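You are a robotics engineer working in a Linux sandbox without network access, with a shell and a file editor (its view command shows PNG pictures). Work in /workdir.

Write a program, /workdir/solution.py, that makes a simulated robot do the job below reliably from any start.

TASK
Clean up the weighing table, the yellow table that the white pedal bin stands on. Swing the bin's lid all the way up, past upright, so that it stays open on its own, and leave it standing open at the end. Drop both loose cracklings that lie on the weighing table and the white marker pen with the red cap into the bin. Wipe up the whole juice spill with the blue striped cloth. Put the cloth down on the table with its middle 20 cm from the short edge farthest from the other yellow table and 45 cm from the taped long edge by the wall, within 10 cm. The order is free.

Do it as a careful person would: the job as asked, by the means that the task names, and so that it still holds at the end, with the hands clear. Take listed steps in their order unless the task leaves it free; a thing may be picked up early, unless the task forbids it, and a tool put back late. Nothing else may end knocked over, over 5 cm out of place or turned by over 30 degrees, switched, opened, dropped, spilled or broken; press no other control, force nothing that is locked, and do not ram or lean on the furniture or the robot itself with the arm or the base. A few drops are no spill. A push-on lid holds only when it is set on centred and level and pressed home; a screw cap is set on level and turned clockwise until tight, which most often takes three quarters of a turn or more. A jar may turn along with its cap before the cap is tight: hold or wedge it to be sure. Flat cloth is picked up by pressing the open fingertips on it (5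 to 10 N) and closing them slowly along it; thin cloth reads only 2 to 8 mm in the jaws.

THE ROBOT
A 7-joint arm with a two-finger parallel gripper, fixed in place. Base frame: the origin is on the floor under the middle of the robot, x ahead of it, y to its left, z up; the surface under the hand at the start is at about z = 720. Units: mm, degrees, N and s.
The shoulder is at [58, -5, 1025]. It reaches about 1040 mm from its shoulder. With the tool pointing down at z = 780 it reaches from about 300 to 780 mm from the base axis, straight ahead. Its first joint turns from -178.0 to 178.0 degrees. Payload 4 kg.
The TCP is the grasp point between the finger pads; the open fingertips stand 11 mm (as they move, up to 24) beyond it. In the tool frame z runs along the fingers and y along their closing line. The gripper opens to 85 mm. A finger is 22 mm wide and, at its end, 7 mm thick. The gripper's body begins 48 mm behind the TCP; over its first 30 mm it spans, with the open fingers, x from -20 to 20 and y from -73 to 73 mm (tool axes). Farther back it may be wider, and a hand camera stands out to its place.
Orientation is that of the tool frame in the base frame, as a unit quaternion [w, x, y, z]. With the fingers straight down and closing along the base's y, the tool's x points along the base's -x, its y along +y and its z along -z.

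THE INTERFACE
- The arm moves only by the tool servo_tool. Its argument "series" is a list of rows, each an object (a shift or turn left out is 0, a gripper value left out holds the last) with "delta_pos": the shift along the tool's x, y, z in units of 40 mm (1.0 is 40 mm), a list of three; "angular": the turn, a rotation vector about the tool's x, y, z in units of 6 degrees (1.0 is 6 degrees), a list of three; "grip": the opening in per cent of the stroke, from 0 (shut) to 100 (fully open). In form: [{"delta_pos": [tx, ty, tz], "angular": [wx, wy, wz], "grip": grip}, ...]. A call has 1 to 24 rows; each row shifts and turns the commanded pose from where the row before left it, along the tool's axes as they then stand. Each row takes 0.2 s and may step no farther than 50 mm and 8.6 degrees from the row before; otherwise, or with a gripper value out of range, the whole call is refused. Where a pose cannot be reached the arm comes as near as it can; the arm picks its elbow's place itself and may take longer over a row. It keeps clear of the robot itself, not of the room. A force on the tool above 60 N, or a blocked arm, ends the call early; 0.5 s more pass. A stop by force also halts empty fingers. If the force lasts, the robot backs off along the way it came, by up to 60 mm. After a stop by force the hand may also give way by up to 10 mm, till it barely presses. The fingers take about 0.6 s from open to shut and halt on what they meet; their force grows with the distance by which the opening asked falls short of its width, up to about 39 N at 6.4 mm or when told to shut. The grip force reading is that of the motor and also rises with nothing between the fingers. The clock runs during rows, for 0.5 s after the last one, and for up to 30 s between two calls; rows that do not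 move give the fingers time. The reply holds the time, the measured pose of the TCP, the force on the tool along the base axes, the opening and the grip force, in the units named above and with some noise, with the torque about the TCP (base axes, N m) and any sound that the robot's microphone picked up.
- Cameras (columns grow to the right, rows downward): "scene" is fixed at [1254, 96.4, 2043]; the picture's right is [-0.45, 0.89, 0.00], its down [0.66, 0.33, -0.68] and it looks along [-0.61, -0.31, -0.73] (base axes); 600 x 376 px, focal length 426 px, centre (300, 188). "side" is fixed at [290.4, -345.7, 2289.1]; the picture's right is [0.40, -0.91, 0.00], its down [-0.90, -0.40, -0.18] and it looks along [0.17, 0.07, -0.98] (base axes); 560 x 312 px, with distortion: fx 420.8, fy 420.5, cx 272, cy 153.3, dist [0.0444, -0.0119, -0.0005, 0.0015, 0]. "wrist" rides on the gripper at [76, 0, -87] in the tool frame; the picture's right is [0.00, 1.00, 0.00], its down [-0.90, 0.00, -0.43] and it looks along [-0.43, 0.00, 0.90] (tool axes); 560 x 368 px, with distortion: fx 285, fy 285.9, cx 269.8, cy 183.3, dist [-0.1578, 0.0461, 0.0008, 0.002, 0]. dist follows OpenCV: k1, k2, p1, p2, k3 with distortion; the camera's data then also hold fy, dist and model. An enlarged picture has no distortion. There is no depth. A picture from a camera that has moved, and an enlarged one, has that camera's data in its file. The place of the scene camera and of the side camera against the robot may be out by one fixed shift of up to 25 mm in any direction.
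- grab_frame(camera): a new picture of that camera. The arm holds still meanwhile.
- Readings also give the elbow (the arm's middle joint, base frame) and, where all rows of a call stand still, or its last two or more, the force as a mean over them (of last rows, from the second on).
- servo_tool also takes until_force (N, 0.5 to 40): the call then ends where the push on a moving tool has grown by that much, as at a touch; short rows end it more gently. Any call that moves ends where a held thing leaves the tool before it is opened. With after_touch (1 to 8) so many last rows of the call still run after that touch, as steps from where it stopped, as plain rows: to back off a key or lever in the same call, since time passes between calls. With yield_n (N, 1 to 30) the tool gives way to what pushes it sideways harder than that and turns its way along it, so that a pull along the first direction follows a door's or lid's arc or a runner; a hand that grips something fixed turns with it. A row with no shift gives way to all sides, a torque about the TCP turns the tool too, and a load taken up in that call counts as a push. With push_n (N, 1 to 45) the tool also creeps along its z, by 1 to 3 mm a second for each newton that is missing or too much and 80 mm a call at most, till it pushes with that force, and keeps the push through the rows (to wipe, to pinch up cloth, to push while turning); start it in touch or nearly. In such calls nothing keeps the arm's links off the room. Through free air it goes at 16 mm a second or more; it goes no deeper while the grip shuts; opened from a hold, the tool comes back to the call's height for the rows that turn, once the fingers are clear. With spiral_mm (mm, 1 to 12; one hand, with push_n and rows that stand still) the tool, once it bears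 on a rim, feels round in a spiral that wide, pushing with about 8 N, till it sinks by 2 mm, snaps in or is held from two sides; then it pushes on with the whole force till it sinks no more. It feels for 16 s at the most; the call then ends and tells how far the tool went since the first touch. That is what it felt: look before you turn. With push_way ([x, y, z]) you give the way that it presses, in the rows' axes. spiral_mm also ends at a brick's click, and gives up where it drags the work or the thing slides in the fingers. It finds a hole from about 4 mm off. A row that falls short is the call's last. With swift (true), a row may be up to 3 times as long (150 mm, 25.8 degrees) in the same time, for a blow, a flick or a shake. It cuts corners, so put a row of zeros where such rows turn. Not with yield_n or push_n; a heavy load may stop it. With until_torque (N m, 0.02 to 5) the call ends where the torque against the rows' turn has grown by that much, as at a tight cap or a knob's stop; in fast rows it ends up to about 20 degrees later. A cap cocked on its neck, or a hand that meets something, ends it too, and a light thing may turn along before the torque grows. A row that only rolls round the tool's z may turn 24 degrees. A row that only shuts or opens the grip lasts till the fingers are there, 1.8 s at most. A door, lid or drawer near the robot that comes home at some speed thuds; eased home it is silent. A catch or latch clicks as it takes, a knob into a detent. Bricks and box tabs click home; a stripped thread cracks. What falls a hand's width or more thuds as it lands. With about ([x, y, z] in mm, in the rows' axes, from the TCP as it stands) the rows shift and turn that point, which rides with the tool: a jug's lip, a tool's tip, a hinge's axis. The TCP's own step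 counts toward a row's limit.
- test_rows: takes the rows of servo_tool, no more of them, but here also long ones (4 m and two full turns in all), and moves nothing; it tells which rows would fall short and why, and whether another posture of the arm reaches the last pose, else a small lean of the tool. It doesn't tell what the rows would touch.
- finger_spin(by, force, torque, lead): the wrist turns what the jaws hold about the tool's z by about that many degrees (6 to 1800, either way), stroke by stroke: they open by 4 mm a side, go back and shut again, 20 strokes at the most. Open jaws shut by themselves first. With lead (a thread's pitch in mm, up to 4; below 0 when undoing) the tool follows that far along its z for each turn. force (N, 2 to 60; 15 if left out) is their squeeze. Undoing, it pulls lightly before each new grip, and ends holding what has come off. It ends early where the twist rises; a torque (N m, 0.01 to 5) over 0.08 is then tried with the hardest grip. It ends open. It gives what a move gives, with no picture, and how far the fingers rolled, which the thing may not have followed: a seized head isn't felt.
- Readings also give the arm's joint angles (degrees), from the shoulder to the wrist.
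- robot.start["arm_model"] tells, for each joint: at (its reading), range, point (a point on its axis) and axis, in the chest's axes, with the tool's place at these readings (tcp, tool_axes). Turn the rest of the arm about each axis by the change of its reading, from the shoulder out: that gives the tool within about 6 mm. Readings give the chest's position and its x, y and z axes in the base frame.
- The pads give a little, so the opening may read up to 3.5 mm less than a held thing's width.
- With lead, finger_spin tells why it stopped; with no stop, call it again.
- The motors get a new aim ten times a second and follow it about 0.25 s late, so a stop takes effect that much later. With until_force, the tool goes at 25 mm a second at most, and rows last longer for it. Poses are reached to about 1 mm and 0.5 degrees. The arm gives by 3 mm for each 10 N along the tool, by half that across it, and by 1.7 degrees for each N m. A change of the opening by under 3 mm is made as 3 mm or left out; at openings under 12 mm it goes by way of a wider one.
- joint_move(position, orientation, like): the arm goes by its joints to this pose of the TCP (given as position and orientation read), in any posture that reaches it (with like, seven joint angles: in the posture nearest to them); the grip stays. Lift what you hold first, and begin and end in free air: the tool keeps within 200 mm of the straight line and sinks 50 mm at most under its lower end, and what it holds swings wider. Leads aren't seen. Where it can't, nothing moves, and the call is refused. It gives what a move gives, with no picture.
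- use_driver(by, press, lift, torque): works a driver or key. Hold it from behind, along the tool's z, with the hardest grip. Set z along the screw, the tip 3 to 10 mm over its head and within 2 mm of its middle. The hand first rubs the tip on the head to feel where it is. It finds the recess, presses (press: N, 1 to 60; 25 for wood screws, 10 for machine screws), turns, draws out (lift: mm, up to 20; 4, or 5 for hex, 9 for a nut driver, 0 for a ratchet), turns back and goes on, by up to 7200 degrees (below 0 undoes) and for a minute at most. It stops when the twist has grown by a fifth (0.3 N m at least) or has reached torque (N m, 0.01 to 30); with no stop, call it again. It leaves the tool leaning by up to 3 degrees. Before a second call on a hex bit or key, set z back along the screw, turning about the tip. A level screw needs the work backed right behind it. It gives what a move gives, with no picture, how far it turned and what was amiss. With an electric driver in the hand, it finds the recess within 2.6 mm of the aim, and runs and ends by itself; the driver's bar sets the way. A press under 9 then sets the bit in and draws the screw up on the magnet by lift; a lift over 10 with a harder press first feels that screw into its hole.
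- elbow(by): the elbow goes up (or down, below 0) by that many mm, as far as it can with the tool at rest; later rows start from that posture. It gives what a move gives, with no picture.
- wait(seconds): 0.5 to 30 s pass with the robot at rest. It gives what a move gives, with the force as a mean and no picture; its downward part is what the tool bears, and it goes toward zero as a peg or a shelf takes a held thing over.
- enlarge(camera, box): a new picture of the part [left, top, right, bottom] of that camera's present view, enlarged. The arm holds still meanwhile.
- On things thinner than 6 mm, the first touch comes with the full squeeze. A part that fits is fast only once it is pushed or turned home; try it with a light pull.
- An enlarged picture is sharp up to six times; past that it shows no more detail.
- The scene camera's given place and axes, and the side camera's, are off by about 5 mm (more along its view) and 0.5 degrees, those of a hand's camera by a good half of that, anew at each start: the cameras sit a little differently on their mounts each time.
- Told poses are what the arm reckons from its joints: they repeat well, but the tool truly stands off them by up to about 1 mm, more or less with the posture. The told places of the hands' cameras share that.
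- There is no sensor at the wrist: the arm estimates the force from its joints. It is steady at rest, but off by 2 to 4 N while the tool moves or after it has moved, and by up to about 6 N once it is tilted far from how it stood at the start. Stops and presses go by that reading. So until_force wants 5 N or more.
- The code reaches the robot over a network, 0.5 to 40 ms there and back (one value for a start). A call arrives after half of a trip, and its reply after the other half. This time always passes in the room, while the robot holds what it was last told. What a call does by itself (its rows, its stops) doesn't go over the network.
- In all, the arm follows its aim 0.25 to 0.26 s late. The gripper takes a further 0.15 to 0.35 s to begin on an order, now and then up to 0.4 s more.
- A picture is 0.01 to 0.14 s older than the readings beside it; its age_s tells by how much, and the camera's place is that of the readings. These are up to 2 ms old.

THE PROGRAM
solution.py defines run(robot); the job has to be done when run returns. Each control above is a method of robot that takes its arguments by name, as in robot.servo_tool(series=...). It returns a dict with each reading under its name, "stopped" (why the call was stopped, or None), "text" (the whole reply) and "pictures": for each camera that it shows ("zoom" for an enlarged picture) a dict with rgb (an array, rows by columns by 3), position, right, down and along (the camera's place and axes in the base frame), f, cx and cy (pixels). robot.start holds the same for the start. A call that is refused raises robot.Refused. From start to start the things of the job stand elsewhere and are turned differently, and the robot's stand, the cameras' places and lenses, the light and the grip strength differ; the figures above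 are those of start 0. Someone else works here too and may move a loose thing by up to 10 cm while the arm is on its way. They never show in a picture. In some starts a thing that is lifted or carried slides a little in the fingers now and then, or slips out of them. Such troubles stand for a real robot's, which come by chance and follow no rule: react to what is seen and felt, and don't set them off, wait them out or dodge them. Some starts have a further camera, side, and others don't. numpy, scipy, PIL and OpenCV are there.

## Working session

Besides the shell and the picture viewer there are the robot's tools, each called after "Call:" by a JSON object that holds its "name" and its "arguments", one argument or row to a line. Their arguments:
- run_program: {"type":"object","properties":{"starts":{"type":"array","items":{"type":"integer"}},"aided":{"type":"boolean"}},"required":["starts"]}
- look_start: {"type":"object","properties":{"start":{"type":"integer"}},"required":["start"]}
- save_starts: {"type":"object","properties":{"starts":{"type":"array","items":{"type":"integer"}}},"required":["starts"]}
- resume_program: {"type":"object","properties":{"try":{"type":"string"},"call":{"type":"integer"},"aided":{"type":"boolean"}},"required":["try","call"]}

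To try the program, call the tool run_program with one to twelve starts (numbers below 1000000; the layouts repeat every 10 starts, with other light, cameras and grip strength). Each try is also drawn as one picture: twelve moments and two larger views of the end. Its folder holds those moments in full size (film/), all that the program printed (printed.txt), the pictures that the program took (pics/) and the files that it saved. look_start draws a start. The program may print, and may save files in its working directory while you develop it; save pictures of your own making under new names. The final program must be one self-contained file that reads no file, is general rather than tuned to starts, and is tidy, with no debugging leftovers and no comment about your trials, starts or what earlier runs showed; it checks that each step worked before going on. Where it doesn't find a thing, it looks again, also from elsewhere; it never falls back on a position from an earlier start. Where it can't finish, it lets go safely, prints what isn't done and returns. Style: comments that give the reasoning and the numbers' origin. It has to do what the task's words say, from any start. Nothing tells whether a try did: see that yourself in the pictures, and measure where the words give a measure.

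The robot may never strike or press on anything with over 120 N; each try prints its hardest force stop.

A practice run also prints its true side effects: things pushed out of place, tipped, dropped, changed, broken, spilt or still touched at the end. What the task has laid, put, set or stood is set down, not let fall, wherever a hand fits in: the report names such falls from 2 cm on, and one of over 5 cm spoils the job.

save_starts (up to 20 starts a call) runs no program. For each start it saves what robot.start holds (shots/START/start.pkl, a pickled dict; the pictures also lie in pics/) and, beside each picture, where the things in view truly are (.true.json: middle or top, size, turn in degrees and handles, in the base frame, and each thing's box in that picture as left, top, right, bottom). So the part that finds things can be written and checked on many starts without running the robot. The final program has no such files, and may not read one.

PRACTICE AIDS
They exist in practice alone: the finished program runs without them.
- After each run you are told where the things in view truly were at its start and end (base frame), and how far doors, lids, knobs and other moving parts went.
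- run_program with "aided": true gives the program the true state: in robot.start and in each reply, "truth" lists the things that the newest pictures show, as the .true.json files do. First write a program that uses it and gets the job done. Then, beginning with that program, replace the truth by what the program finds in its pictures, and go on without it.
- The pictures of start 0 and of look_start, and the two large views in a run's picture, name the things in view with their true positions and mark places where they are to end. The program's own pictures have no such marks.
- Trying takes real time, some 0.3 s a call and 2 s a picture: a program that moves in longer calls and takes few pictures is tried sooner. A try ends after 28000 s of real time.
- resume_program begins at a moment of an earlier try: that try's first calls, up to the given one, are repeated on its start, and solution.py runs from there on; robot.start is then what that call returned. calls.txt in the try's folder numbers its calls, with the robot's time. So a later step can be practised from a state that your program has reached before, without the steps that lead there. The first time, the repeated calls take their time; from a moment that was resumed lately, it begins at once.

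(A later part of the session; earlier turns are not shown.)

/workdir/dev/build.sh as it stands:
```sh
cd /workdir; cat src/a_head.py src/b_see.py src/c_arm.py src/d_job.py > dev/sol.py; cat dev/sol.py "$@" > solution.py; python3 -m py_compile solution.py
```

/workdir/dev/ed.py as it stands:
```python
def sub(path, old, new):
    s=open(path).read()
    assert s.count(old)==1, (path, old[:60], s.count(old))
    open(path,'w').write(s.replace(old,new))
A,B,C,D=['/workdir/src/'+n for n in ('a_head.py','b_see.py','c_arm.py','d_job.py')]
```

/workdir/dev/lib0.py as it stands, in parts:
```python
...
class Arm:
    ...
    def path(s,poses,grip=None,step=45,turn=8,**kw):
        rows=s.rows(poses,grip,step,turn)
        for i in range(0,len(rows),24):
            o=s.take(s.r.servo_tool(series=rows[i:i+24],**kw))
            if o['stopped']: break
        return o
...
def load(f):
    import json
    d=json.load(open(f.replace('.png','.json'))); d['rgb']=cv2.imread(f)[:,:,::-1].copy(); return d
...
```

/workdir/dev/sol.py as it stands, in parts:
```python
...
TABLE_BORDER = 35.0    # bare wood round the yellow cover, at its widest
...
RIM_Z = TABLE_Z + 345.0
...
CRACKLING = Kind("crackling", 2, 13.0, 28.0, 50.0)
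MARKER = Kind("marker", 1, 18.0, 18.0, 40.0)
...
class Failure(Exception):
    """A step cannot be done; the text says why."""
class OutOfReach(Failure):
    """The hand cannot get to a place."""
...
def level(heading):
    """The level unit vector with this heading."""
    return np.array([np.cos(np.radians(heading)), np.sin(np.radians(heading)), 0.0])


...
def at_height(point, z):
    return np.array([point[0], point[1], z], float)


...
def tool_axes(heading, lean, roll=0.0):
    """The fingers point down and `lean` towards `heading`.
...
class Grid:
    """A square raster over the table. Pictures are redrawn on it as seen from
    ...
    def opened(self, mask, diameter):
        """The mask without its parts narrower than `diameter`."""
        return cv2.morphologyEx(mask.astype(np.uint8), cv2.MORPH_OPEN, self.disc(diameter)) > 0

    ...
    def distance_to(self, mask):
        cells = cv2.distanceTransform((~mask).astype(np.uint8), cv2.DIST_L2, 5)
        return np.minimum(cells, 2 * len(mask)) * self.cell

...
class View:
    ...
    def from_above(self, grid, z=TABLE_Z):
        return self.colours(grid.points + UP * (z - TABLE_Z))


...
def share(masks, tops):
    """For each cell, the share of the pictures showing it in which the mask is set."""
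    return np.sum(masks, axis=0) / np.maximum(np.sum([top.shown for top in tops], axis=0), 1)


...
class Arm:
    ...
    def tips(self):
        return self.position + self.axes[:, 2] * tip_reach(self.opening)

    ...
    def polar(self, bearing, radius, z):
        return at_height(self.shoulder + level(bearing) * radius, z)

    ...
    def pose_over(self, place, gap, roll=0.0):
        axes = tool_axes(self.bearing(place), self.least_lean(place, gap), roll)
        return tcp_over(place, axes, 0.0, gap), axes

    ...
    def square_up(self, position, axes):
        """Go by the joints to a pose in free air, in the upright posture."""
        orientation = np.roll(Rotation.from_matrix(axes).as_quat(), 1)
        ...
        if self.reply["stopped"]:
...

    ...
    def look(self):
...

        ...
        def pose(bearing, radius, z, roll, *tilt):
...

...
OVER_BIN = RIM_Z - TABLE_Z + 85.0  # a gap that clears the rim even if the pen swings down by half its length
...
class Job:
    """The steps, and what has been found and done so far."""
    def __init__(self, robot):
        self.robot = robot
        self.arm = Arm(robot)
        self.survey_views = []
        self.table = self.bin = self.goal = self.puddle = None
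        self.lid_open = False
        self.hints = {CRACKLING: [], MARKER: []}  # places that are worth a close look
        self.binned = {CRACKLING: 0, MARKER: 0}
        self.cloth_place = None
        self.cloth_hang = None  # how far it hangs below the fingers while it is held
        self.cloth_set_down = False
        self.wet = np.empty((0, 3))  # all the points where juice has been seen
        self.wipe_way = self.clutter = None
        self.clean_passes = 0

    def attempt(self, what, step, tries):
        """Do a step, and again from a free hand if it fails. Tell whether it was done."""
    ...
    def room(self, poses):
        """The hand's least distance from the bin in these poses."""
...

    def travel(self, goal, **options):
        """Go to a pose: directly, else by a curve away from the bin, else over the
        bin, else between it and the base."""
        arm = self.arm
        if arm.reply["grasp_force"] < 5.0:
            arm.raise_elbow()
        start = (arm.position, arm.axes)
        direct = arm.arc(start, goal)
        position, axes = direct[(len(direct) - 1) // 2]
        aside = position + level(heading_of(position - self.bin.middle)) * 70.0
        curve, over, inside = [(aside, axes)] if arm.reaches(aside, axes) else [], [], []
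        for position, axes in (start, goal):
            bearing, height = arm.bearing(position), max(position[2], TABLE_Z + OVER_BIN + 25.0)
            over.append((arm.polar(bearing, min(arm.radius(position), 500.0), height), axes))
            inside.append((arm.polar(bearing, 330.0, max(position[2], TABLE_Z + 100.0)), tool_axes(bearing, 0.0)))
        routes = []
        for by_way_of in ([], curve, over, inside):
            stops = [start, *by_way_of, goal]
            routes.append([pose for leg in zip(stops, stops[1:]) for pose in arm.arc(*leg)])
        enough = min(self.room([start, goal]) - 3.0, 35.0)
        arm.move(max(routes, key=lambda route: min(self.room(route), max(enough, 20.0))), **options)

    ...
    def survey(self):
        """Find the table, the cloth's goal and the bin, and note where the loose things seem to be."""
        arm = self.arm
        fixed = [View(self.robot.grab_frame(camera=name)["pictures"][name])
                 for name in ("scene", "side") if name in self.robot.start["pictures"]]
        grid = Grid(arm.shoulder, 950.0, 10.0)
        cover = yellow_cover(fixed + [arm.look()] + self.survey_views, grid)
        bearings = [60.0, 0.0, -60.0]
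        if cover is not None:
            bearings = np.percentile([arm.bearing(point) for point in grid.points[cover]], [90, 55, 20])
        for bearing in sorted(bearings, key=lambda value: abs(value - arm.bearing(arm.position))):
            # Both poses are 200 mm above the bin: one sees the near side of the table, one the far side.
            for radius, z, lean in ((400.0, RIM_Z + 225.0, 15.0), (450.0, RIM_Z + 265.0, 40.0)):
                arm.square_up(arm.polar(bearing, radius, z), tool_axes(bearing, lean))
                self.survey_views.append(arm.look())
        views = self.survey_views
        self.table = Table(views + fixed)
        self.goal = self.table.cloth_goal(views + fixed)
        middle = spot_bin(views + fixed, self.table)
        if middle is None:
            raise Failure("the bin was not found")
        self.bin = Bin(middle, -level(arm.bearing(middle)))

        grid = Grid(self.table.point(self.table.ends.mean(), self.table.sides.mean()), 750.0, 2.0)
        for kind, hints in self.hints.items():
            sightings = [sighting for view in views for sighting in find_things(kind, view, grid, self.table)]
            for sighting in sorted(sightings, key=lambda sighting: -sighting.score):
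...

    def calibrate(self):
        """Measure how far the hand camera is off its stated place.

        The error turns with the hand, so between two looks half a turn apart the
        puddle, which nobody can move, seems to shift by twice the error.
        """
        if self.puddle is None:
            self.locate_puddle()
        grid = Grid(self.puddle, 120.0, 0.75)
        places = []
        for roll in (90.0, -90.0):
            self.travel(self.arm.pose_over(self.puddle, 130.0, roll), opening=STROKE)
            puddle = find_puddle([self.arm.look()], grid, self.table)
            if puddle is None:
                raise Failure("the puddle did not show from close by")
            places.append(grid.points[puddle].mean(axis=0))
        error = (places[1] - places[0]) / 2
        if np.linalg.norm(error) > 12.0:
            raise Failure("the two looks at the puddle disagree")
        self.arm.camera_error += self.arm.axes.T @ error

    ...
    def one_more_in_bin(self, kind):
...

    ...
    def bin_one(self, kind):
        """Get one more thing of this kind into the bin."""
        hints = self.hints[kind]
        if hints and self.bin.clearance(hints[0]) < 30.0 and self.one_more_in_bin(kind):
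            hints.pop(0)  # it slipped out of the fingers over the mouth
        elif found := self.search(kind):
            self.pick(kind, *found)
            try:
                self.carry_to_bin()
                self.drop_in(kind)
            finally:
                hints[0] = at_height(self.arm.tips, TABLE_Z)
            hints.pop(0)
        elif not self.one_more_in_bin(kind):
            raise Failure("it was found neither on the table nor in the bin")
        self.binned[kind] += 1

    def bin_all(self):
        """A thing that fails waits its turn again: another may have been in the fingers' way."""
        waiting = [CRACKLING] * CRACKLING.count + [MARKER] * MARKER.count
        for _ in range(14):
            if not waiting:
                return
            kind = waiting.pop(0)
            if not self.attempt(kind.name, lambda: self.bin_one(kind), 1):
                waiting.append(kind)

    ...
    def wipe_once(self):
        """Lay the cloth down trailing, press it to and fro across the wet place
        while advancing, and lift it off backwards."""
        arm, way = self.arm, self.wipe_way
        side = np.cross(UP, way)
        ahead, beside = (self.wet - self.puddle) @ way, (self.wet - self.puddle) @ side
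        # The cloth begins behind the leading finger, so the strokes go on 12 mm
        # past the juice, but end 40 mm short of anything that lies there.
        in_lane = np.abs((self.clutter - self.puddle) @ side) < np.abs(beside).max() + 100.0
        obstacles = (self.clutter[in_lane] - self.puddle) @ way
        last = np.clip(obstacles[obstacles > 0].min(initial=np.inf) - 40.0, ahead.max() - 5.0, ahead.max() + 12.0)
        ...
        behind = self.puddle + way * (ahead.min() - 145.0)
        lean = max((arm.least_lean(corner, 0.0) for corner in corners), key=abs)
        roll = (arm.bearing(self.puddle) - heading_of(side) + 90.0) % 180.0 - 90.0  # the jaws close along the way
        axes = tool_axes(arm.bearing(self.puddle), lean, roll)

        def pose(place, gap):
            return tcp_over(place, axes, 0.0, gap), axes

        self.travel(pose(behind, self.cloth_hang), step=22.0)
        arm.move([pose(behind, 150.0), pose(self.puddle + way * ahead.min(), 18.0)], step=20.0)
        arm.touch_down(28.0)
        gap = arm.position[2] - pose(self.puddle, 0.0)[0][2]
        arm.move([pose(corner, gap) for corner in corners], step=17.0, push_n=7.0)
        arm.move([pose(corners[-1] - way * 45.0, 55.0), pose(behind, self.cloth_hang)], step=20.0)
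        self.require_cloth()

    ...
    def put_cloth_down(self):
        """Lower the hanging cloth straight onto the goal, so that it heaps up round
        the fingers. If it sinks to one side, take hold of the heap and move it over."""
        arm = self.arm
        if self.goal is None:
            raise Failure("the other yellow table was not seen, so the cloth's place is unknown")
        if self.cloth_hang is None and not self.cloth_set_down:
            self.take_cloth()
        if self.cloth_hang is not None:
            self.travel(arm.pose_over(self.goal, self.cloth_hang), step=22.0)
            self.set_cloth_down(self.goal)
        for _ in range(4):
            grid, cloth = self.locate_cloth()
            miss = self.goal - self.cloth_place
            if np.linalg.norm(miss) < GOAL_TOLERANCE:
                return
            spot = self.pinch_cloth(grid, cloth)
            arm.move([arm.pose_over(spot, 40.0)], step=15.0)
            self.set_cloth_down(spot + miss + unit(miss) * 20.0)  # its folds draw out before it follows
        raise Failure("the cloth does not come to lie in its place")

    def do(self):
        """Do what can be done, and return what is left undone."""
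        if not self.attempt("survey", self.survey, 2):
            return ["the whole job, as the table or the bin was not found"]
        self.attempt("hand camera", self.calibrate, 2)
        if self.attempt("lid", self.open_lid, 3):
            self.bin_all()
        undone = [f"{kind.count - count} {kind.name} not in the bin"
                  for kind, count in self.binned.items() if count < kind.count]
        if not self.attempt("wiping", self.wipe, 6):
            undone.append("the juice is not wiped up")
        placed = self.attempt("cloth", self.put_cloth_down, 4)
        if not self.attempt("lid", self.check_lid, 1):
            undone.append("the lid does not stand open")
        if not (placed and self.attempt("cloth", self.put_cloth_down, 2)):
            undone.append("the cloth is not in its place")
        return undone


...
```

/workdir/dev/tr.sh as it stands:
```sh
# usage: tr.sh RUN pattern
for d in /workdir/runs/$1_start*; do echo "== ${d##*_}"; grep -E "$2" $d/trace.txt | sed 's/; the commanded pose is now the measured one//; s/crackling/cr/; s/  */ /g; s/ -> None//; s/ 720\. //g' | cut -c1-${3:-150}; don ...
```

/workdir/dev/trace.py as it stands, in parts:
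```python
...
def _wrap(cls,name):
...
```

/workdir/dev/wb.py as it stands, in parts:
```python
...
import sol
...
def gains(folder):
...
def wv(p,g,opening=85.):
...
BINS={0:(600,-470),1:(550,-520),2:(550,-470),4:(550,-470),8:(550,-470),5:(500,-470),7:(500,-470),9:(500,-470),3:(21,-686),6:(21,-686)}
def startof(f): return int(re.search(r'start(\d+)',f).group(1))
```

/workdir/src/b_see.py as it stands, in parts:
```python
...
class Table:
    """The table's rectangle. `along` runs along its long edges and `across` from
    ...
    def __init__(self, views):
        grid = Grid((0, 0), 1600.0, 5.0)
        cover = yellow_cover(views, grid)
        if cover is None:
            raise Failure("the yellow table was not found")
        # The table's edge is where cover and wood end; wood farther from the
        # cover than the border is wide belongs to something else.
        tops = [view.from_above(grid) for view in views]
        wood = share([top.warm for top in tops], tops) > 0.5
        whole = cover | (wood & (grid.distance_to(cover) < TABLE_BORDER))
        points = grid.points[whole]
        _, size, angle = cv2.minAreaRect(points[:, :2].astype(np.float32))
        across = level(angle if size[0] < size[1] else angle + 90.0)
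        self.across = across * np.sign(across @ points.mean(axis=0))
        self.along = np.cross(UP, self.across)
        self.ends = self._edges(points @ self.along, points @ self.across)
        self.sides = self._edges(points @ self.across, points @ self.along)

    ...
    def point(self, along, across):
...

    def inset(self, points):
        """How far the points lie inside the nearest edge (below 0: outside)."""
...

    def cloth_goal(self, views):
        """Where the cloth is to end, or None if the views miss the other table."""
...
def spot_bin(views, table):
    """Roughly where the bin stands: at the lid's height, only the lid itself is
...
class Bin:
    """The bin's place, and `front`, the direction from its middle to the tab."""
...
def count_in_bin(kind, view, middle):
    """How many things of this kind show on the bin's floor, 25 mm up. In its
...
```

View /workdir/pics/k.png

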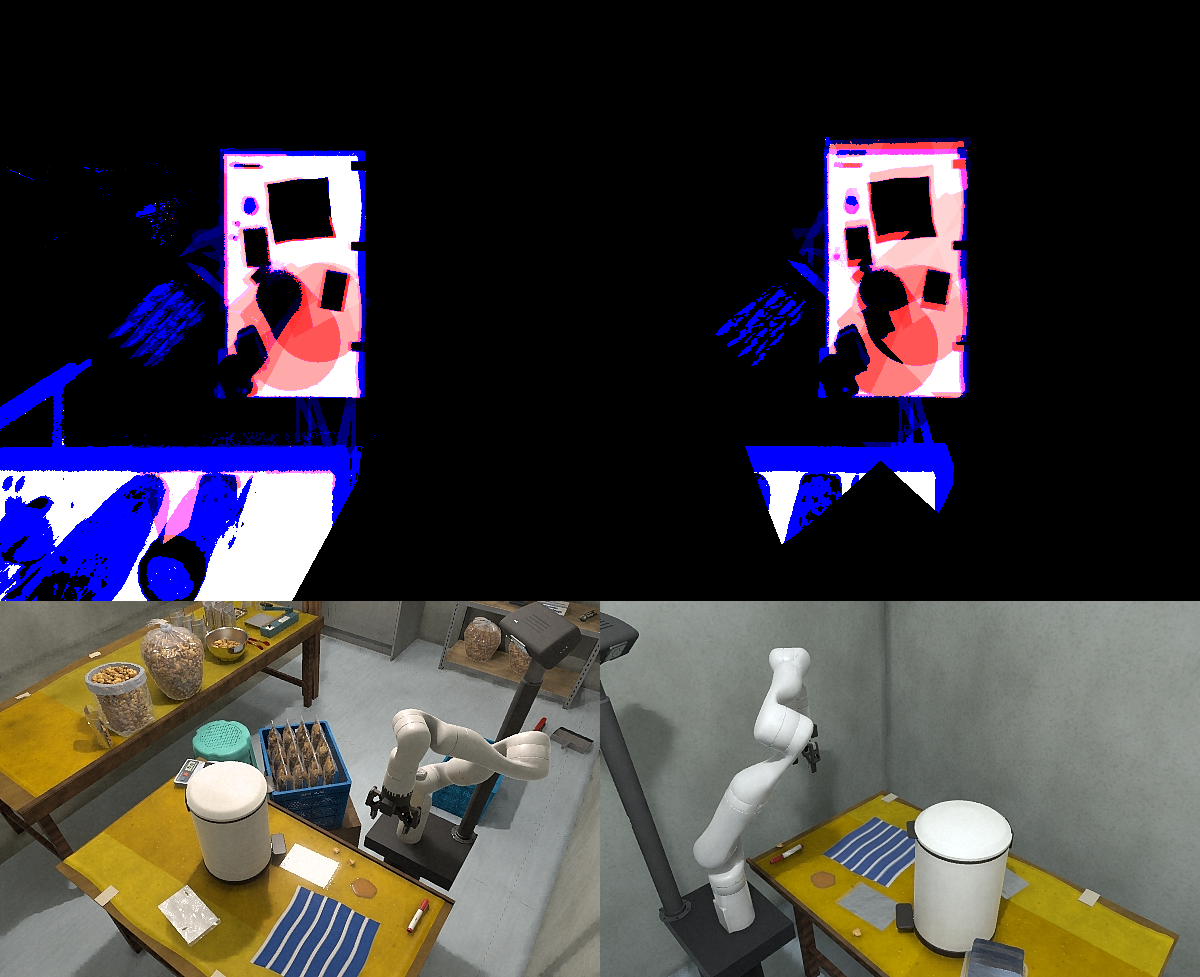

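```bash
cd /workdir && cat > dev/t13.py <<'EOF'
from wb import *
done=set()
GO={0:(570,50),1:(520,0),2:(520,50),4:(520,50),8:(520,50),5:(470,50),7:(470,50),9:(470,50),3:(367,-297),6:(367,-297)}
for f in sorted(glob.glob('runs/01[1356]_start*'))[::-1]:
    s=startof(f)
    if s in done or not os.path.exists(f+'/pics/000_wrist.png'): continue
    done.add(s); g=gains(f)
    pics=sorted(glob.glob(f+'/pics/*.png')); wr=[p for p in pics if 'wrist' in p]
    views=[wv(p,g) for p in wr[2:8]]
    t=Table(views); goal=t.point(t.ends[1]-200,t.sides[1]-450); b=spot_bin(views,t)
    print(s,np.rint(goal[:2]-GO[s%10]),np.rint([np.ptp(t.ends),np.ptp(t.sides)]),None if b is None else np.rint(b[:2]-BINS[s%10]),end=' | ')
EOF
python3 dev/t13.py
```

```text
49 [0. 0.] [1230.  705.] [4. 1.] | 48 [-15.  -5.] [1210.  690.] [-12.   6.] | 47 [5. 5.] [1230.  705.] [ 8. -2.] | 46 [1. 1.] [1223.  700.] [6. 4.] | 45 [ 0. -5.] [1230.  705.] [-4. -4.] | 44 [-2. -2.] [1223.  700.] [1. 2.] | 43 [-2.  4.] [1223.  700.] [4. 7.] | 42 [-9. -2.] [1219.  701.] [-7.  4.] | 41 [6. 2.] [1232.  706.] [-2.  1.] | 40 [2. 3.] [1233.  702.] [-3.  2.] | 39 [ 4. -3.] [1232.  706.] [-3. -3.] | 37 [14.  8.] [1239.  713.] [1. 3.] | 35 [-1. -4.] [1220.  700.] [-5.  1.] | 32 [-10.  -5.] [1226.  696.] [-2.  6.] | 28 [ 6. -1.] [1230.  705.] [-1. -1.] | 26 [-9.  1.] [1209.  697.] [3. 8.] | 24 [-5.  0.] [1225.  700.] [-7.  4.] | 23 [ 4. -1.] [1231.  703.] [5. 2.] | 36 [-1.  4.] [1224.  698.] [4. 7.] | 33 [6. 1.] [1234.  700.] [8. 1.] | 38 [-5.  0.] [1225.  695.] [-4.  4.] | 34 [ 2. -2.] [1226.  701.] [-4.  0.] | 31 [-5. -5.] [1225.  695.] [-4.  6.] | 30 [-6. -2.] [936. 698.] [-2.  1.] | 
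```

```bash
cd /workdir && cat > /tmp/e3.py <<'EOF'
exec(open('dev/ed.py').read())
sub(B,'''        # The table's edge is where cover and wood end; wood farther from the
        # cover than the border is wide belongs to something else.
        tops = [view.from_above(grid) for view in views]
        wood = share([top.warm for top in tops], tops) > 0.5
        whole = cover | (wood & (grid.distance_to(cover) < TABLE_BORDER))
        points = grid.points[whole]
''','''        # The table's edge is where cover and wood end in most of the pictures; wood
        # farther from the cover than the border is wide belongs to something else.
        tops = [view.from_above(grid) for view in views]
        warm = share([top.warm for top in tops], tops) > 0.5
        points = grid.points[warm & (grid.distance_to(cover) < TABLE_BORDER)]
''')
EOF
python3 /tmp/e3.py; sh dev/build.sh; sed -i "s/t=Table(views);/fixed=[View(load(p)) for p in pics if '000_s' in p][:int(sys.argv[1])]; t=Table(views+fixed);/" dev/t13.py; python3 dev/t13.py 1; echo; python3 dev/t13.py 2
```

```text
49 [5. 3.] [1233.  708.] [4. 2.] | 48 [-10.  -3.] [1212.  693.] [-11.   6.] | 47 [5. 5.] [1230.  705.] [ 8. -2.] | 46 [2. 1.] [1222.  700.] [ 6. -2.] | 45 [ 0. -5.] [1230.  700.] [-2. -4.] | 44 [ 0. -2.] [1226.  705.] [-7.  1.] | 43 [-2.  4.] [1223.  700.] [4. 7.] | 42 [-9. -3.] [1218.  696.] [-12.   4.] | 41 [0. 0.] [1230.  700.] [-2.  1.] | 40 [5. 7.] [1236.  705.] [-2.  4.] | 39 [0. 0.] [1235.  700.] [-2. -2.] | 37 [14.  7.] [1238.  714.] [3. 4.] | 35 [ 1. -2.] [1224.  699.] [-3.  1.] | 32 [ 3. -0.] [1231.  706.] [-9. -1.] | 28 [ 6. -1.] [1231.  701.] [ 1. -0.] | 26 [-6. -0.] [1209.  697.] [4. 8.] | 24 [-5.  0.] [1225.  695.] [-4.  4.] | 23 [ 3. -1.] [1230.  700.] [ 7. -0.] | 36 [1. 2.] [1221.  701.] [6. 7.]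 | 33 [6. 1.] [1231.  700.] [ 9. -6.] | 38 [-5.  0.] [1225.  695.] [-4.  4.] | 34 [ 3. -1.] [1227.  699.] [-1.  1.] | 31 [-5. -5.] [1229.  695.] [-4.  4.] | 30 [-4. -1.] [1224.  695.] [-6.  3.] | 
49 [4. 7.] [1238.  710.] [3. 3.] | 48 [-15.  -5.] [1229.  690.] [-4. 13.] | 47 [5. 5.] [1235.  715.] [4. 4.] | 46 [1. 1.] [1241.  701.] [ 9. -2.] | 45 [ 5. -2.] [1233.  706.] [-3. -3.] | 44 [1. 2.] [1227.  703.] [-5.  4.] | 43 [1. 1.] [1228.  704.] [4. 4.] | 42 [-10.  -5.] [1215.  695.] [-10.   4.] | 41 [5. 4.] [1235.  712.] [-1.  1.] | 40 [4. 3.] [1233.  704.] [-2.  1.] | 39 [0. 0.] [1235.  700.] [-2. -1.] | 37 [10.  5.] [1235.  710.] [3. 4.] | 35 [ 1. -3.] [1228.  700.] [-4.  6.] | 32 [-5. -5.] [1235.  700.] [-7.  2.] | 28 [ 5. -0.] [1240.  705.] [ 0. -4.] | 26 [-7. -1.] [1216.  700.] [ 2. 12.] | 24 [-5.  0.] [1225.  695.] [-4.  4.] | 23 [ 3. -1.] [1249.  704.] [6. 2.] | 36 [1. 1.] [1221.  700.] [-1.  5.] | 33 [8. 0.] [1238.  706.] [ 4. -7.] | 38 [-5.  0.] [1230.  695.] [-4.  1.] | 34 [ 2. -2.] [1226.  701.] [-4.  0.] | 31 [-5. -5.] [1230.  695.] [-4.  4.] | 30 [-5.  0.] [1230.  695.] [-4.  1.] | 
```

```bash
cd /workdir && cat > /tmp/e4.py <<'EOF'
exec(open('dev/ed.py').read())
sub(D,'''        arm.move(max(routes, key=lambda route: min(self.room(route), max(enough, 20.0))), **options)''',
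'''        route = max(routes, key=lambda route: min(self.room(route), max(enough, 20.0)))
        if self.room(route) < min(self.room([start]), 0.0):
            raise OutOfReach("the bin is in the way")
        arm.move(route, **options)''')
sub(D,'''"""Find the table, the cloth's goal and the bin, and note where the loose things seem to be."""''',
'''"""Find the table and the bin, and note where the loose things seem to be."""''')
sub(D,'''        self.goal = self.table.cloth_goal(views + fixed)
''','')
sub(D,'''    def calibrate(self):''','''    def find_goal(self):
        """Work out the cloth's goal, looking past the table's ends for the other table if need be."""
        arm, table = self.arm, self.table
        ends = sorted((table.point(end, table.sides.mean()) for end in table.ends), key=arm.radius)
        self.goal = table.cloth_goal(self.survey_views)
        while self.goal is None:
            if not ends:
                raise Failure("the other yellow table was not seen")
            bearing = arm.bearing(ends.pop())
            arm.square_up(arm.polar(bearing, 480.0, RIM_Z + 265.0), tool_axes(bearing, 52.0))
            self.goal = table.cloth_goal([arm.look()])

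    def calibrate(self):''')
sub(D,'''raise Failure("the other yellow table was not seen, so the cloth's place is unknown")''','''raise Failure("its place is unknown")''')
sub(D,'''        self.binned = {CRACKLING: 0, MARKER: 0}
''','''        self.binned = {CRACKLING: 0, MARKER: 0}
        self.vain_searches = 0
''')
sub(D,'''        elif not self.one_more_in_bin(kind):
            raise''','''        elif not self.one_more_in_bin(kind):
            self.vain_searches += 1
            raise''')
sub(D,'''        waiting = [CRACKLING] * CRACKLING.count + [MARKER] * MARKER.count
        for _ in range(14):
            if not waiting:
                return
            kind = waiting.pop(0)
            if not self.attempt(kind.name, lambda: self.bin_one(kind), 1):
                waiting.append(kind)''','''        waiting = [kind for kind, count in self.binned.items() for _ in range(kind.count - count)]
        for _ in range(14):
            if not (waiting and self.lid_open):
                return
            kind = waiting.pop(0)
            if not self.attempt(kind.name, lambda: self.bin_one(kind), 1) and self.vain_searches < 3:
                waiting.append(kind)''')
sub(D,'''        """Lay the cloth down trailing, press it to and fro across the wet place
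        while advancing, and lift it off backwards."""''','''        """Lay the cloth down trailing, press it to and fro across the wet place
        while advancing, then slide it back and lift it."""''')
sub(D,'''        self.travel(pose(behind, self.cloth_hang), step=22.0)
''','''        if self.room([pose(place, 0.0) for place in [behind, *corners]]) < 10.0:
            raise OutOfReach("the bin is in the way")
        self.travel(pose(behind, self.cloth_hang), step=22.0)
''')
sub(D,'''        arm.move([pose(corners[-1] - way * 45.0, 55.0), pose(behind, self.cloth_hang)], step=20.0)
''','''        # Its stiff folds swing forward as it rises, so it stays down until it is well away.
        arm.move([pose(corners[-1] - way * 10.0, gap + 6.0), pose(behind, gap + 8.0), pose(behind, self.cloth_hang)],
                 step=20.0)
''')
sub(D,'''        self.attempt("hand camera", self.calibrate, 2)
        if self.attempt("lid", self.open_lid, 3):
            self.bin_all()
        undone = [f"{kind.count - count} {kind.name} not in the bin"
                  for kind, count in self.binned.items() if count < kind.count]
        if not self.attempt("wiping", self.wipe, 6):
            undone.append("the juice is not wiped up")
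        placed = self.attempt("cloth", self.put_cloth_down, 4)
        if not''','''        self.attempt("cloth's goal", self.find_goal, 1)
        self.attempt("hand camera", self.calibrate, 2)
        self.attempt("lid", self.open_lid, 3)
        self.bin_all()
        undone = [] if self.attempt("wiping", self.wipe, 6) else ["the juice is not wiped up"]
        placed = self.attempt("cloth", self.put_cloth_down, 4)
        self.bin_all()  # what is still missing may have lain under the cloth or in the juice
        undone += [f"{kind.count - count} {kind.name} not in the bin"
                   for kind, count in self.binned.items() if count < kind.count]
        if not''')
EOF
python3 /tmp/e4.py; cat >> dev/trace.py <<'EOF'
_wrap(Job,'find_goal')
_wo=Job.wipe_once
def _wo2(self):
    arm=self.arm; mv=arm.move; out=[]
    def move(*a,**k):
        r=mv(*a,**k)
        if arm.tips[2]<740:
            grid=Grid(arm.tips,220.,2.); blue=grid.opened(arm.look().from_above(grid).blue,6.)&(self.table.inset(grid.points)>0)
            out.append('%.0f/%.0f'%((arm.tips-self.puddle)@self.wipe_way,((grid.points[blue]-self.puddle)@self.wipe_way).max(initial=-999)))
        return r
    arm.move=move
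    try: _wo(self)
    finally:
        del arm.move; print('lead',' '.join(out),file=_log,flush=True)
Job.wipe_once=_wo2
_di=Job.drop_in
def _di2(self,kind):
    _di(self,kind); v=self.arm.look()
    print('count',kind.name,list(self.binned.values()),[count_in_bin(k,v,self.bin.middle) for k in self.binned],file=_log,flush=True)
Job.drop_in=_di2
EOF
sh dev/build.sh dev/trace.py; cat > dev/t15.py <<'EOF'
from wb import *
import pickle
class R: pass
for s in (0,1,2,5,3):
    r=R(); r.start=pickle.load(open('shots/%d/start.pkl'%s,'rb')); j=Job(r); a=j.arm
    j.bin=Bin(at_height(BINS[s],720),level(90 if s==3 else 135))
    print(s,a.colour_gains*100,j.room([a.pose_over(j.bin.middle,OVER_BIN)]))
EOF
python3 dev/t15.py
```

```text
0 [ 97.5 100.  112.4] 90.14677393335933
1 [105.3 100.  100.8] 90.14677393335933
2 [104.3 100.  102.5] 89.4560863736076
5 [106.8 100.  100.9] 78.64723765613316
3 [ 98.6 100.  102. ] 89.4560863736076
```

Call:
{"name": "run_program", "arguments": {
  "starts": [42,48,19,1017,1000,1014]
}}

```text
start 42: the program ran to its end; ended at 286 s after 154 calls; force stops 0; side effects: none; picture: runs/021_start42/film.png
truly, at the start (base frame, mm): pedal bin lid middle [549.0, -469.0, 1083.0], turned to -0.0 degrees (shut 0.0, open 94.0); pork crackling middle [306.0, 132.0, 727.0], turned 3.0 degrees; pedal bin middle [550.0, -470.0, 892.0], turned -135.0 degrees; pork crackling middle [390.0, -109.0, 726.0], turned -170.0 degrees; marker pen middle [390.0, 170.0, 729.0], turned -180.0 degrees; dish cloth middle [649.0, -49.0, 721.0], its own corners [[825.0, -185.0, 721.0], [785.0, 116.0, 721.0], [483.0, 81.0, 721.0], [523.0, -219.0, 721.0]], 100% lying open; weighing table top [680.0, -300.0, 720.0], turned 90.0 degrees
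truly, at the end (base frame, mm): pedal bin lid middle [655.0, -575.0, 1194.0], turned to 94.0 degrees (shut 0.0, open 94.0); pork crackling middle [477.0, -513.0, 749.0], turned 162.0 degrees; pedal bin middle [550.0, -470.0, 892.0], turned -135.0 degrees; pork crackling middle [507.0, -476.0, 750.0], turned 16.0 degrees; marker pen middle [554.0, -472.0, 753.0], turned 137.0 degrees; dish cloth middle [514.0, 42.0, 734.0], its own corners [[552.0, 23.0, 721.0], [579.0, 67.0, 721.0], [469.0, 118.0, 723.0], [469.0, 23.0, 722.0]], 23% lying open; weighing table top [680.0, -300.0, 720.0], turned 90.0 degrees
truly, parts that move: pedal bin lid turns from 0 (shut) to 94 (open) degrees: -0 at the start, -0 to 94 on the way, 94 at the end; pedal turns from 0 (shut) to 6 (open) degrees: -0 at the start, -0 to -0 on the way, -0 at the end
crackling: stopped in row 3: the held thing left the tool; the commanded pose is now the measured one
Done.

start 48: the program ran to its end; ended at 304 s after 168 calls; force stops 0; side effects: none; picture: runs/021_start48/film.png
truly, at the start (base frame, mm): pedal bin lid middle [549.0, -469.0, 1083.0], turned to -0.0 degrees (shut 0.0, open 94.0); pork crackling middle [470.0, 224.0, 727.0], turned -79.0 degrees; pedal bin middle [550.0, -470.0, 892.0], turned -135.0 degrees; pork crackling middle [416.0, 81.0, 726.0], turned -70.0 degrees; marker pen middle [390.0, 170.0, 729.0], turned -180.0 degrees; dish cloth middle [649.0, -49.0, 721.0], its own corners [[825.0, -185.0, 721.0], [785.0, 116.0, 721.0], [483.0, 81.0, 721.0], [523.0, -219.0, 721.0]], 100% lying open; weighing table top [680.0, -300.0, 720.0], turned 90.0 degrees
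truly, at the end (base frame, mm): pedal bin lid middle [655.0, -575.0, 1194.0], turned to 94.0 degrees (shut 0.0, open 94.0); pork crackling middle [506.0, -380.0, 751.0], turned 92.0 degrees; pedal bin middle [550.0, -470.0, 892.0], turned -135.0 degrees; pork crackling middle [638.0, -467.0, 750.0], turned -160.0 degrees; marker pen middle [553.0, -471.0, 753.0], turned 136.0 degrees; dish cloth middle [511.0, 31.0, 732.0], its own corners [[519.0, 40.0, 721.0], [569.0, 101.0, 724.0], [405.0, 24.0, 722.0], [461.0, -14.0, 721.0]], 20% lying open; weighing table top [680.0, -300.0, 720.0], turned 90.0 degrees
truly, parts that move: pedal bin lid turns from 0 (shut) to 94 (open) degrees: -0 at the start, -0 to 94 on the way, 94 at the end; pedal turns from 0 (shut) to 6 (open) degrees: -0 at the start, -0 to -0 on the way, -0 at the end
crackling: stopped in row 3: the held thing left the tool; the commanded pose is now the measured one
Done.

start 19: the program ran to its end; ended at 314 s after 168 calls; force stops 0; side effects: none; picture: runs/021_start19/film.png
truly, at the start (base frame, mm): pedal bin lid middle [499.0, -469.0, 1083.0], turned to -0.0 degrees (shut 0.0, open 94.0); pork crackling middle [285.0, -117.0, 727.0], turned 162.0 degrees; pedal bin middle [500.0, -470.0, 892.0], turned -135.0 degrees; pork crackling middle [275.0, -186.0, 726.0], turned 142.0 degrees; marker pen middle [340.0, 170.0, 729.0], turned -180.0 degrees; dish cloth middle [599.0, -49.0, 721.0], its own corners [[775.0, -185.0, 721.0], [735.0, 116.0, 721.0], [433.0, 81.0, 721.0], [473.0, -219.0, 721.0]], 100% lying open; weighing table top [630.0, -300.0, 720.0], turned 90.0 degrees
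truly, at the end (base frame, mm): pedal bin lid middle [605.0, -575.0, 1194.0], turned to 94.0 degrees (shut 0.0, open 94.0); pork crackling middle [465.0, -564.0, 749.0], turned 117.0 degrees; pedal bin middle [500.0, -470.0, 892.0], turned -135.0 degrees; pork crackling middle [420.0, -447.0, 749.0], turned 139.0 degrees; marker pen middle [503.0, -473.0, 753.0], turned 133.0 degrees; dish cloth middle [472.0, 55.0, 734.0], its own corners [[545.0, -23.0, 724.0], [520.0, 123.0, 724.0], [405.0, 81.0, 726.0], [411.0, -11.0, 722.0]], 22% lying open; weighing table top [630.0, -300.0, 720.0], turned 90.0 degrees
truly, parts that move: pedal bin lid turns from 0 (shut) to 94 (open) degrees: -0 at the start, -0 to 94 on the way, 94 at the end; pedal turns from 0 (shut) to 6 (open) degrees: -0 at the start, -0 to -0 on the way, -0 at the end
crackling: stopped in row 3: the held thing left the tool; the commanded pose is now the measured one
Done.

start 1017: the program ran to its end; ended at 306 s after 172 calls; force stops 0; side effects: none; picture: runs/021_start1017/film.png
truly, at the start (base frame, mm): pedal bin lid middle [499.0, -469.0, 1083.0], turned to -0.0 degrees (shut 0.0, open 94.0); pork crackling middle [353.0, 233.0, 727.0], turned -46.0 degrees; pedal bin middle [500.0, -470.0, 892.0], turned -135.0 degrees; pork crackling middle [275.0, -283.0, 726.0], turned -110.0 degrees; marker pen middle [340.0, 170.0, 729.0], turned -180.0 degrees; dish cloth middle [599.0, -49.0, 721.0], its own corners [[775.0, -185.0, 721.0], [735.0, 116.0, 721.0], [433.0, 81.0, 721.0], [473.0, -219.0, 721.0]], 100% lying open; weighing table top [630.0, -300.0, 720.0], turned 90.0 degrees
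truly, at the end (base frame, mm): pedal bin lid middle [605.0, -575.0, 1194.0], turned to 94.0 degrees (shut 0.0, open 94.0); pork crackling middle [538.0, -377.0, 751.0], turned -115.0 degrees; pedal bin middle [500.0, -470.0, 892.0], turned -135.0 degrees; pork crackling middle [569.0, -467.0, 749.0], turned 96.0 degrees; marker pen middle [549.0, -453.0, 753.0], turned -121.0 degrees; dish cloth middle [479.0, 20.0, 736.0], its own corners [[495.0, 19.0, 721.0], [553.0, 69.0, 727.0], [429.0, 75.0, 722.0], [456.0, -5.0, 721.0]], 20% lying open; weighing table top [630.0, -300.0, 720.0], turned 90.0 degrees
truly, parts that move: pedal bin lid turns from 0 (shut) to 94 (open) degrees: -0 at the start, -0 to 94 on the way, 94 at the end; pedal turns from 0 (shut) to 6 (open) degrees: -0 at the start, -0 to -0 on the way, -0 at the end
crackling: stopped in row 9: the held thing left the tool; the commanded pose is now the measured one
Done.

start 1000: the program ran to its end; ended at 293 s after 156 calls; force stops 0; side effects: none; picture: runs/021_start1000/film.png
truly, at the start (base frame, mm): pedal bin lid middle [599.0, -469.0, 1083.0], turned to -0.0 degrees (shut 0.0, open 94.0); pork crackling middle [391.0, 116.0, 727.0], turned -168.0 degrees; pedal bin middle [600.0, -470.0, 892.0], turned -135.0 degrees; pork crackling middle [374.0, 5.0, 726.0], turned -81.0 degrees; marker pen middle [440.0, 170.0, 729.0], turned -180.0 degrees; dish cloth middle [699.0, -49.0, 721.0], its own corners [[875.0, -185.0, 721.0], [835.0, 116.0, 721.0], [533.0, 81.0, 721.0], [573.0, -219.0, 721.0]], 100% lying open; weighing table top [730.0, -300.0, 720.0], turned 90.0 degrees
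truly, at the end (base frame, mm): pedal bin lid middle [705.0, -575.0, 1194.0], turned to 94.0 degrees (shut 0.0, open 94.0); pork crackling middle [634.0, -410.0, 751.0], turned -131.0 degrees; pedal bin middle [600.0, -470.0, 892.0], turned -135.0 degrees; pork crackling middle [544.0, -521.0, 749.0], turned 146.0 degrees; marker pen middle [584.0, -503.0, 752.0], turned 141.0 degrees; dish cloth middle [567.0, 34.0, 732.0], its own corners [[580.0, 22.0, 721.0], [632.0, 96.0, 722.0], [548.0, 106.0, 721.0], [534.0, 42.0, 721.0]], 19% lying open; weighing table top [730.0, -300.0, 720.0], turned 90.0 degrees
truly, parts that move: pedal bin lid turns from 0 (shut) to 94 (open) degrees: -0 at the start, -0 to 94 on the way, 94 at the end; pedal turns from 0 (shut) to 6 (open) degrees: -0 at the start, -0 to -0 on the way, -0 at the end
Done.

start 1014: the program ran to its end; ended at 352 s after 200 calls; force stops 0; side effects: none; picture: runs/021_start1014/film.png
truly, at the start (base frame, mm): pedal bin lid middle [549.0, -469.0, 1083.0], turned to -0.0 degrees (shut 0.0, open 94.0); pork crackling middle [377.0, 231.0, 727.0], turned -80.0 degrees; pedal bin middle [550.0, -470.0, 892.0], turned -135.0 degrees; pork crackling middle [306.0, -204.0, 726.0], turned 89.0 degrees; marker pen middle [390.0, 170.0, 729.0], turned -180.0 degrees; dish cloth middle [649.0, -49.0, 721.0], its own corners [[825.0, -185.0, 721.0], [785.0, 116.0, 721.0], [483.0, 81.0, 721.0], [523.0, -219.0, 721.0]], 100% lying open; weighing table top [680.0, -300.0, 720.0], turned 90.0 degrees
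truly, at the end (base frame, mm): pedal bin lid middle [655.0, -575.0, 1194.0], turned to 94.0 degrees (shut 0.0, open 94.0); pork crackling middle [568.0, -569.0, 751.0], turned 99.0 degrees; pedal bin middle [550.0, -470.0, 892.0], turned -135.0 degrees; pork crackling middle [556.0, -368.0, 750.0], turned -108.0 degrees; marker pen middle [555.0, -474.0, 753.0], turned 136.0 degrees; dish cloth middle [523.0, 51.0, 733.0], its own corners [[530.0, 17.0, 721.0], [580.0, 100.0, 723.0], [474.0, 118.0, 725.0], [491.0, -8.0, 721.0]], 27% lying open; weighing table top [680.0, -300.0, 720.0], turned 90.0 degrees
truly, parts that move: pedal bin lid turns from 0 (shut) to 94 (open) degrees: -0 at the start, -0 to 94 on the way, 94 at the end; pedal turns from 0 (shut) to 6 (open) degrees: -0 at the start, -0 to -0 on the way, -0 at the end
crackling: it slipped out of the fingers
marker: stopped in row 4: the held thing left the tool; the commanded pose is now the measured one
crackling: stopped in row 22: the held thing left the tool; the commanded pose is now the measured one
Done.
```

```bash
cd /workdir; sh dev/tr.sh 020 "^lead|^count|juice_left|find_goal" 60
```

```text
== start*grep: /workdir/runs/020_start*/trace.txt: No such file or directory
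```

```bash
cd /workdir && sh dev/tr.sh 021 "^lead|^count|juice_left|find_goal" 52 | sed 's/| tips.*//' | paste -sd' ' | sed 's/==/\n==/g'; sh dev/tr.sh 021 "carry_to_bin| pick" 190 | sed 's/View,None,//; s/stopped in row//; s/the held thing left the tool/LEFT/; s/q \[[^]]*\]//'
```

```text
== start1000  19.7 find_goal()  count cr [0, 0] [np.int64(1), 0] count cr [1, 0] [2, 0] count marker [2, 0] [2, 1] lead -44/-44 -45/-43 54/58  219.3 juice_left() -> pts1282[415. -10.1]  lead -46/-40 -46/-40 54/80  244.9 juice_left() -> []  lead -46/-46 -46/-42 54/70  270.4 juice_left() -> []  
== start1014  19.8 find_goal()  count cr [0, 0] [np.int64(1), 0] count marker [1, 0] [np.int64(1), 1] count cr [1, 1] [2, 1] lead -44/-38 -44/-36 54/68  282.8 juice_left() -> pts995[372.6 1.3]  lead -42/-31 -43/-30 54/70  305.8 juice_left() -> []  lead -43/-34 -43/-33 54/72  328.8 juice_left() -> []  
== start1017  18.9 find_goal()  count cr [0, 0] [np.int64(1), 0] count marker [1, 0] [np.int64(1), 1] count cr [1, 1] [2, 1] lead -46/-36 -46/-36 55/79  236.1 juice_left() -> pts2163[330.8 -20.1]  lead -46/-40 -46/-40 54/72  259.9 juice_left() -> []  lead -46/-44 -46/-40 54/66  283.6 juice_left() -> []  
== start19  19.0 find_goal()  count cr [0, 0] [np.int64(1), 0] count marker [1, 0] [np.int64(1), 1] count cr [1, 1] [2, 1] lead -43/-37 -44/-38 56/66  243.9 juice_left() -> pts1819[334. -21.5]  lead -45/-47 -45/-43 56/58  267.0 juice_left() -> []  lead -44/-42 -44/-40 55/57  290.1 juice_left() -> []  
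== start42  25.6 find_goal()  count cr [0, 0] [np.int64(1), 0] count marker [1, 0] [2, 1] lead -44/-29 -44/-28 54/63  216.4 juice_left() -> pts1119[374. -2.7]  lead -45/-48 -45/-42 55/62  239.5 juice_left() -> []  lead -46/-40 -45/-40 55/64  262.7 juice_left() -> []  
== start48  19.9 find_goal()  count cr [0, 0] [np.int64(1), 0] count marker [1, 0] [np.int64(1), 1] count cr [1, 1] [2, 1] lead -44/-38 -44/-38 54/64  233.4 juice_left() -> pts1941[384.5 -11.7]  lead -49/-39 -49/-37 55/73  256.1 juice_left() -> []  lead -50/-42 -51/-41 55/71  279.6 juice_left() -> [] 
== start1000
 78.7 pick(cr,pts2146[374.1 5.8]) | tips [373.8 5.4 764.7] w 25.6  F 13
 89.2 carry_to_bin() | tips [ 598.7 -469.4 1155.4] w 25.6  F 13
 112.3 pick(cr,pts2221[390.1 118.1]) | tips [388.4 117.3 765.4] w 25.6  F 15
 123.6 carry_to_bin() | tips [ 599.3 -468.9 1155.6] w 25.6  F 14
 148.1 pick(marker,View,[-1. 0. 0.],pts6000[437. 170.1]) | tips [436.7 169.5 764.7] w 16.4  F 22
 159.2 carry_to_bin() | tips [ 598.3 -469.6 1153.5] w 16.4  F 22
== start1014
 78.7 pick(cr,pts2095[ 302.1 -203.6]) | tips [ 305.7 -202.8 764.6] w 25.6  F 12
 91.7 carry_to_bin() -> EXC it slipped out of the fingers | tips [ 594.4 -209.3 1152.4] w 6.0  F 0
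 107.8 pick(cr,pts2281[ 655.2 -192.]) | tips [ 654.3 -191.4 766.7] w 25.2  F 10
 116.0 carry_to_bin() | tips [ 549.8 -470.7 1154. ] w 25.2  F 11
 139.7 pick(marker,View,[-1. 0. 0.],pts6000[386.8 168.6]) -> EXC  4: LEFT | tips [387.1 168.4 764.9] w 11.6  F 0
 156.2 pick(cr,pts2312[373.6 230.7]) | tips [373.3 230.4 765.1] w 25.6  F 14
 161.0 carry_to_bin() -> EXC  22: LEFT | tips [ 595.4 -198.6 768.8] w 20.4  F 0
 180.1 pick(marker,View,[-1. 0. 0.],pts6000[385.3 167.2]) | tips [385.1 166.9 764.4] w 16.4  F 18
 191.8 carry_to_bin() | tips [ 550.5 -470.2 1154. ] w 16.4  F 19
 216.7 pick(cr,pts1985[ 622.2 -170.8]) | tips [ 623.7 -172.5 767. ] w 26.0  F 16
 224.6 carry_to_bin() | tips [ 549. -470.3 1154.3] w 26.0  F 16
== start1017
 79.0 pick(cr,pts2292[ 275.5 -284.4]) | tips [ 275.2 -284.5 764.9] w 25.2  F 13
 81.3 carry_to_bin() -> EXC  9: LEFT | tips [ 455.8 -216.2 768.6] w 18.0  F 0
 98.9 pick(cr,pts2321[ 403.8 -209.8]) | tips [ 402.8 -208.8 768.3] w 26.4  F 10
 109.6 carry_to_bin() | tips [ 501.6 -472.5 1152.2] w 24.9  F 12
 131.6 pick(marker,View,[-1. 0. 0.],pts6000[339.4 167.7]) | tips [339.2 168.2 765.1] w 20.1  F 12
 143.0 carry_to_bin() | tips [ 501.4 -472.3 1153.7] w 20.1  F 11
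 166.9 pick(cr,pts2386[352.5 231.9]) | tips [352.4 231.3 765.1] w 26.4  F 9
 178.7 carry_to_bin() | tips [ 501.1 -472.1 1154. ] w 26.1  F 9
== start19
 80.4 pick(cr,pts2296[ 285.4 -116.4]) | tips [ 285.4 -116.2 765.8] w 23.7  F 19
 91.2 carry_to_bin() | tips [ 500.6 -471.9 1155.4] w 23.7  F 19
 115.8 pick(cr,pts2399[ 274.1 -188.8]) -> EXC  3: LEFT | tips [ 274. -187.9 744.7] w 16.6  F 0
 136.0 pick(marker,View,[-1. 0. 0.],pts6000[338.5 167.5]) | tips [338.8 166.2 764.6] w 16.3  F 17
 147.8 carry_to_bin() | tips [ 501. -473. 1153.7] w 16.3  F 17
 170.1 pick(cr,pts2420[ 282. -189. 720.]) | tips [ 281.4 -188.8 764.8] w 25.6  F 13
 180.8 carry_to_bin() | tips [ 501.1 -473.2 1154.1] w 25.6  F 14
== start42
 81.7 pick(cr,pts2132[ 389.1 -109.8]) | tips [ 387.3 -107.3 764.9] w 25.6  F 8
 91.8 carry_to_bin() | tips [ 548.7 -469.9 1155. ] w 25.6  F 8
 115.1 pick(cr,pts1994[304.7 130.5]) | tips [307. 130.9 764.8] w 27.5  F 14
 126.7 carry_to_bin() | tips [ 549.5 -470.5 1155. ] w 27.5  F 14
 148.0 pick(marker,View,[-1. 0. 0.],pts6000[387.5 169.]) | tips [387.1 168.2 765.4] w 16.3  F 12
 159.4 carry_to_bin() | tips [ 549.9 -470.2 1154.8] w 16.3  F 11
== start48
 81.0 pick(cr,pts2208[416.8 81.7]) -> EXC  3: LEFT | tips [416.9 82.3 744.5] w 16.8  F 0
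 97.6 pick(cr,pts1914[412.2 81.7]) | tips [411.4 81.9 765.1] w 26.7  F 14
 108.2 carry_to_bin() | tips [ 549.2 -469.1 1153.7] w 26.7  F 14
 131.5 pick(marker,View,[-1. 0. 0.],pts6000[388.5 169.2]) | tips [388.1 169. 764.9] w 16.5  F 12
 142.9 carry_to_bin() | tips [ 549.6 -470. 1154. ] w 16.5  F 13
 166.7 pick(cr,pts2024[466.6 223.9]) | tips [466.8 223.4 764.6] w 25.7  F 11
 178.5 carry_to_bin() | tips [ 549.5 -470.4 1154.2] w 25.7  F 10
```

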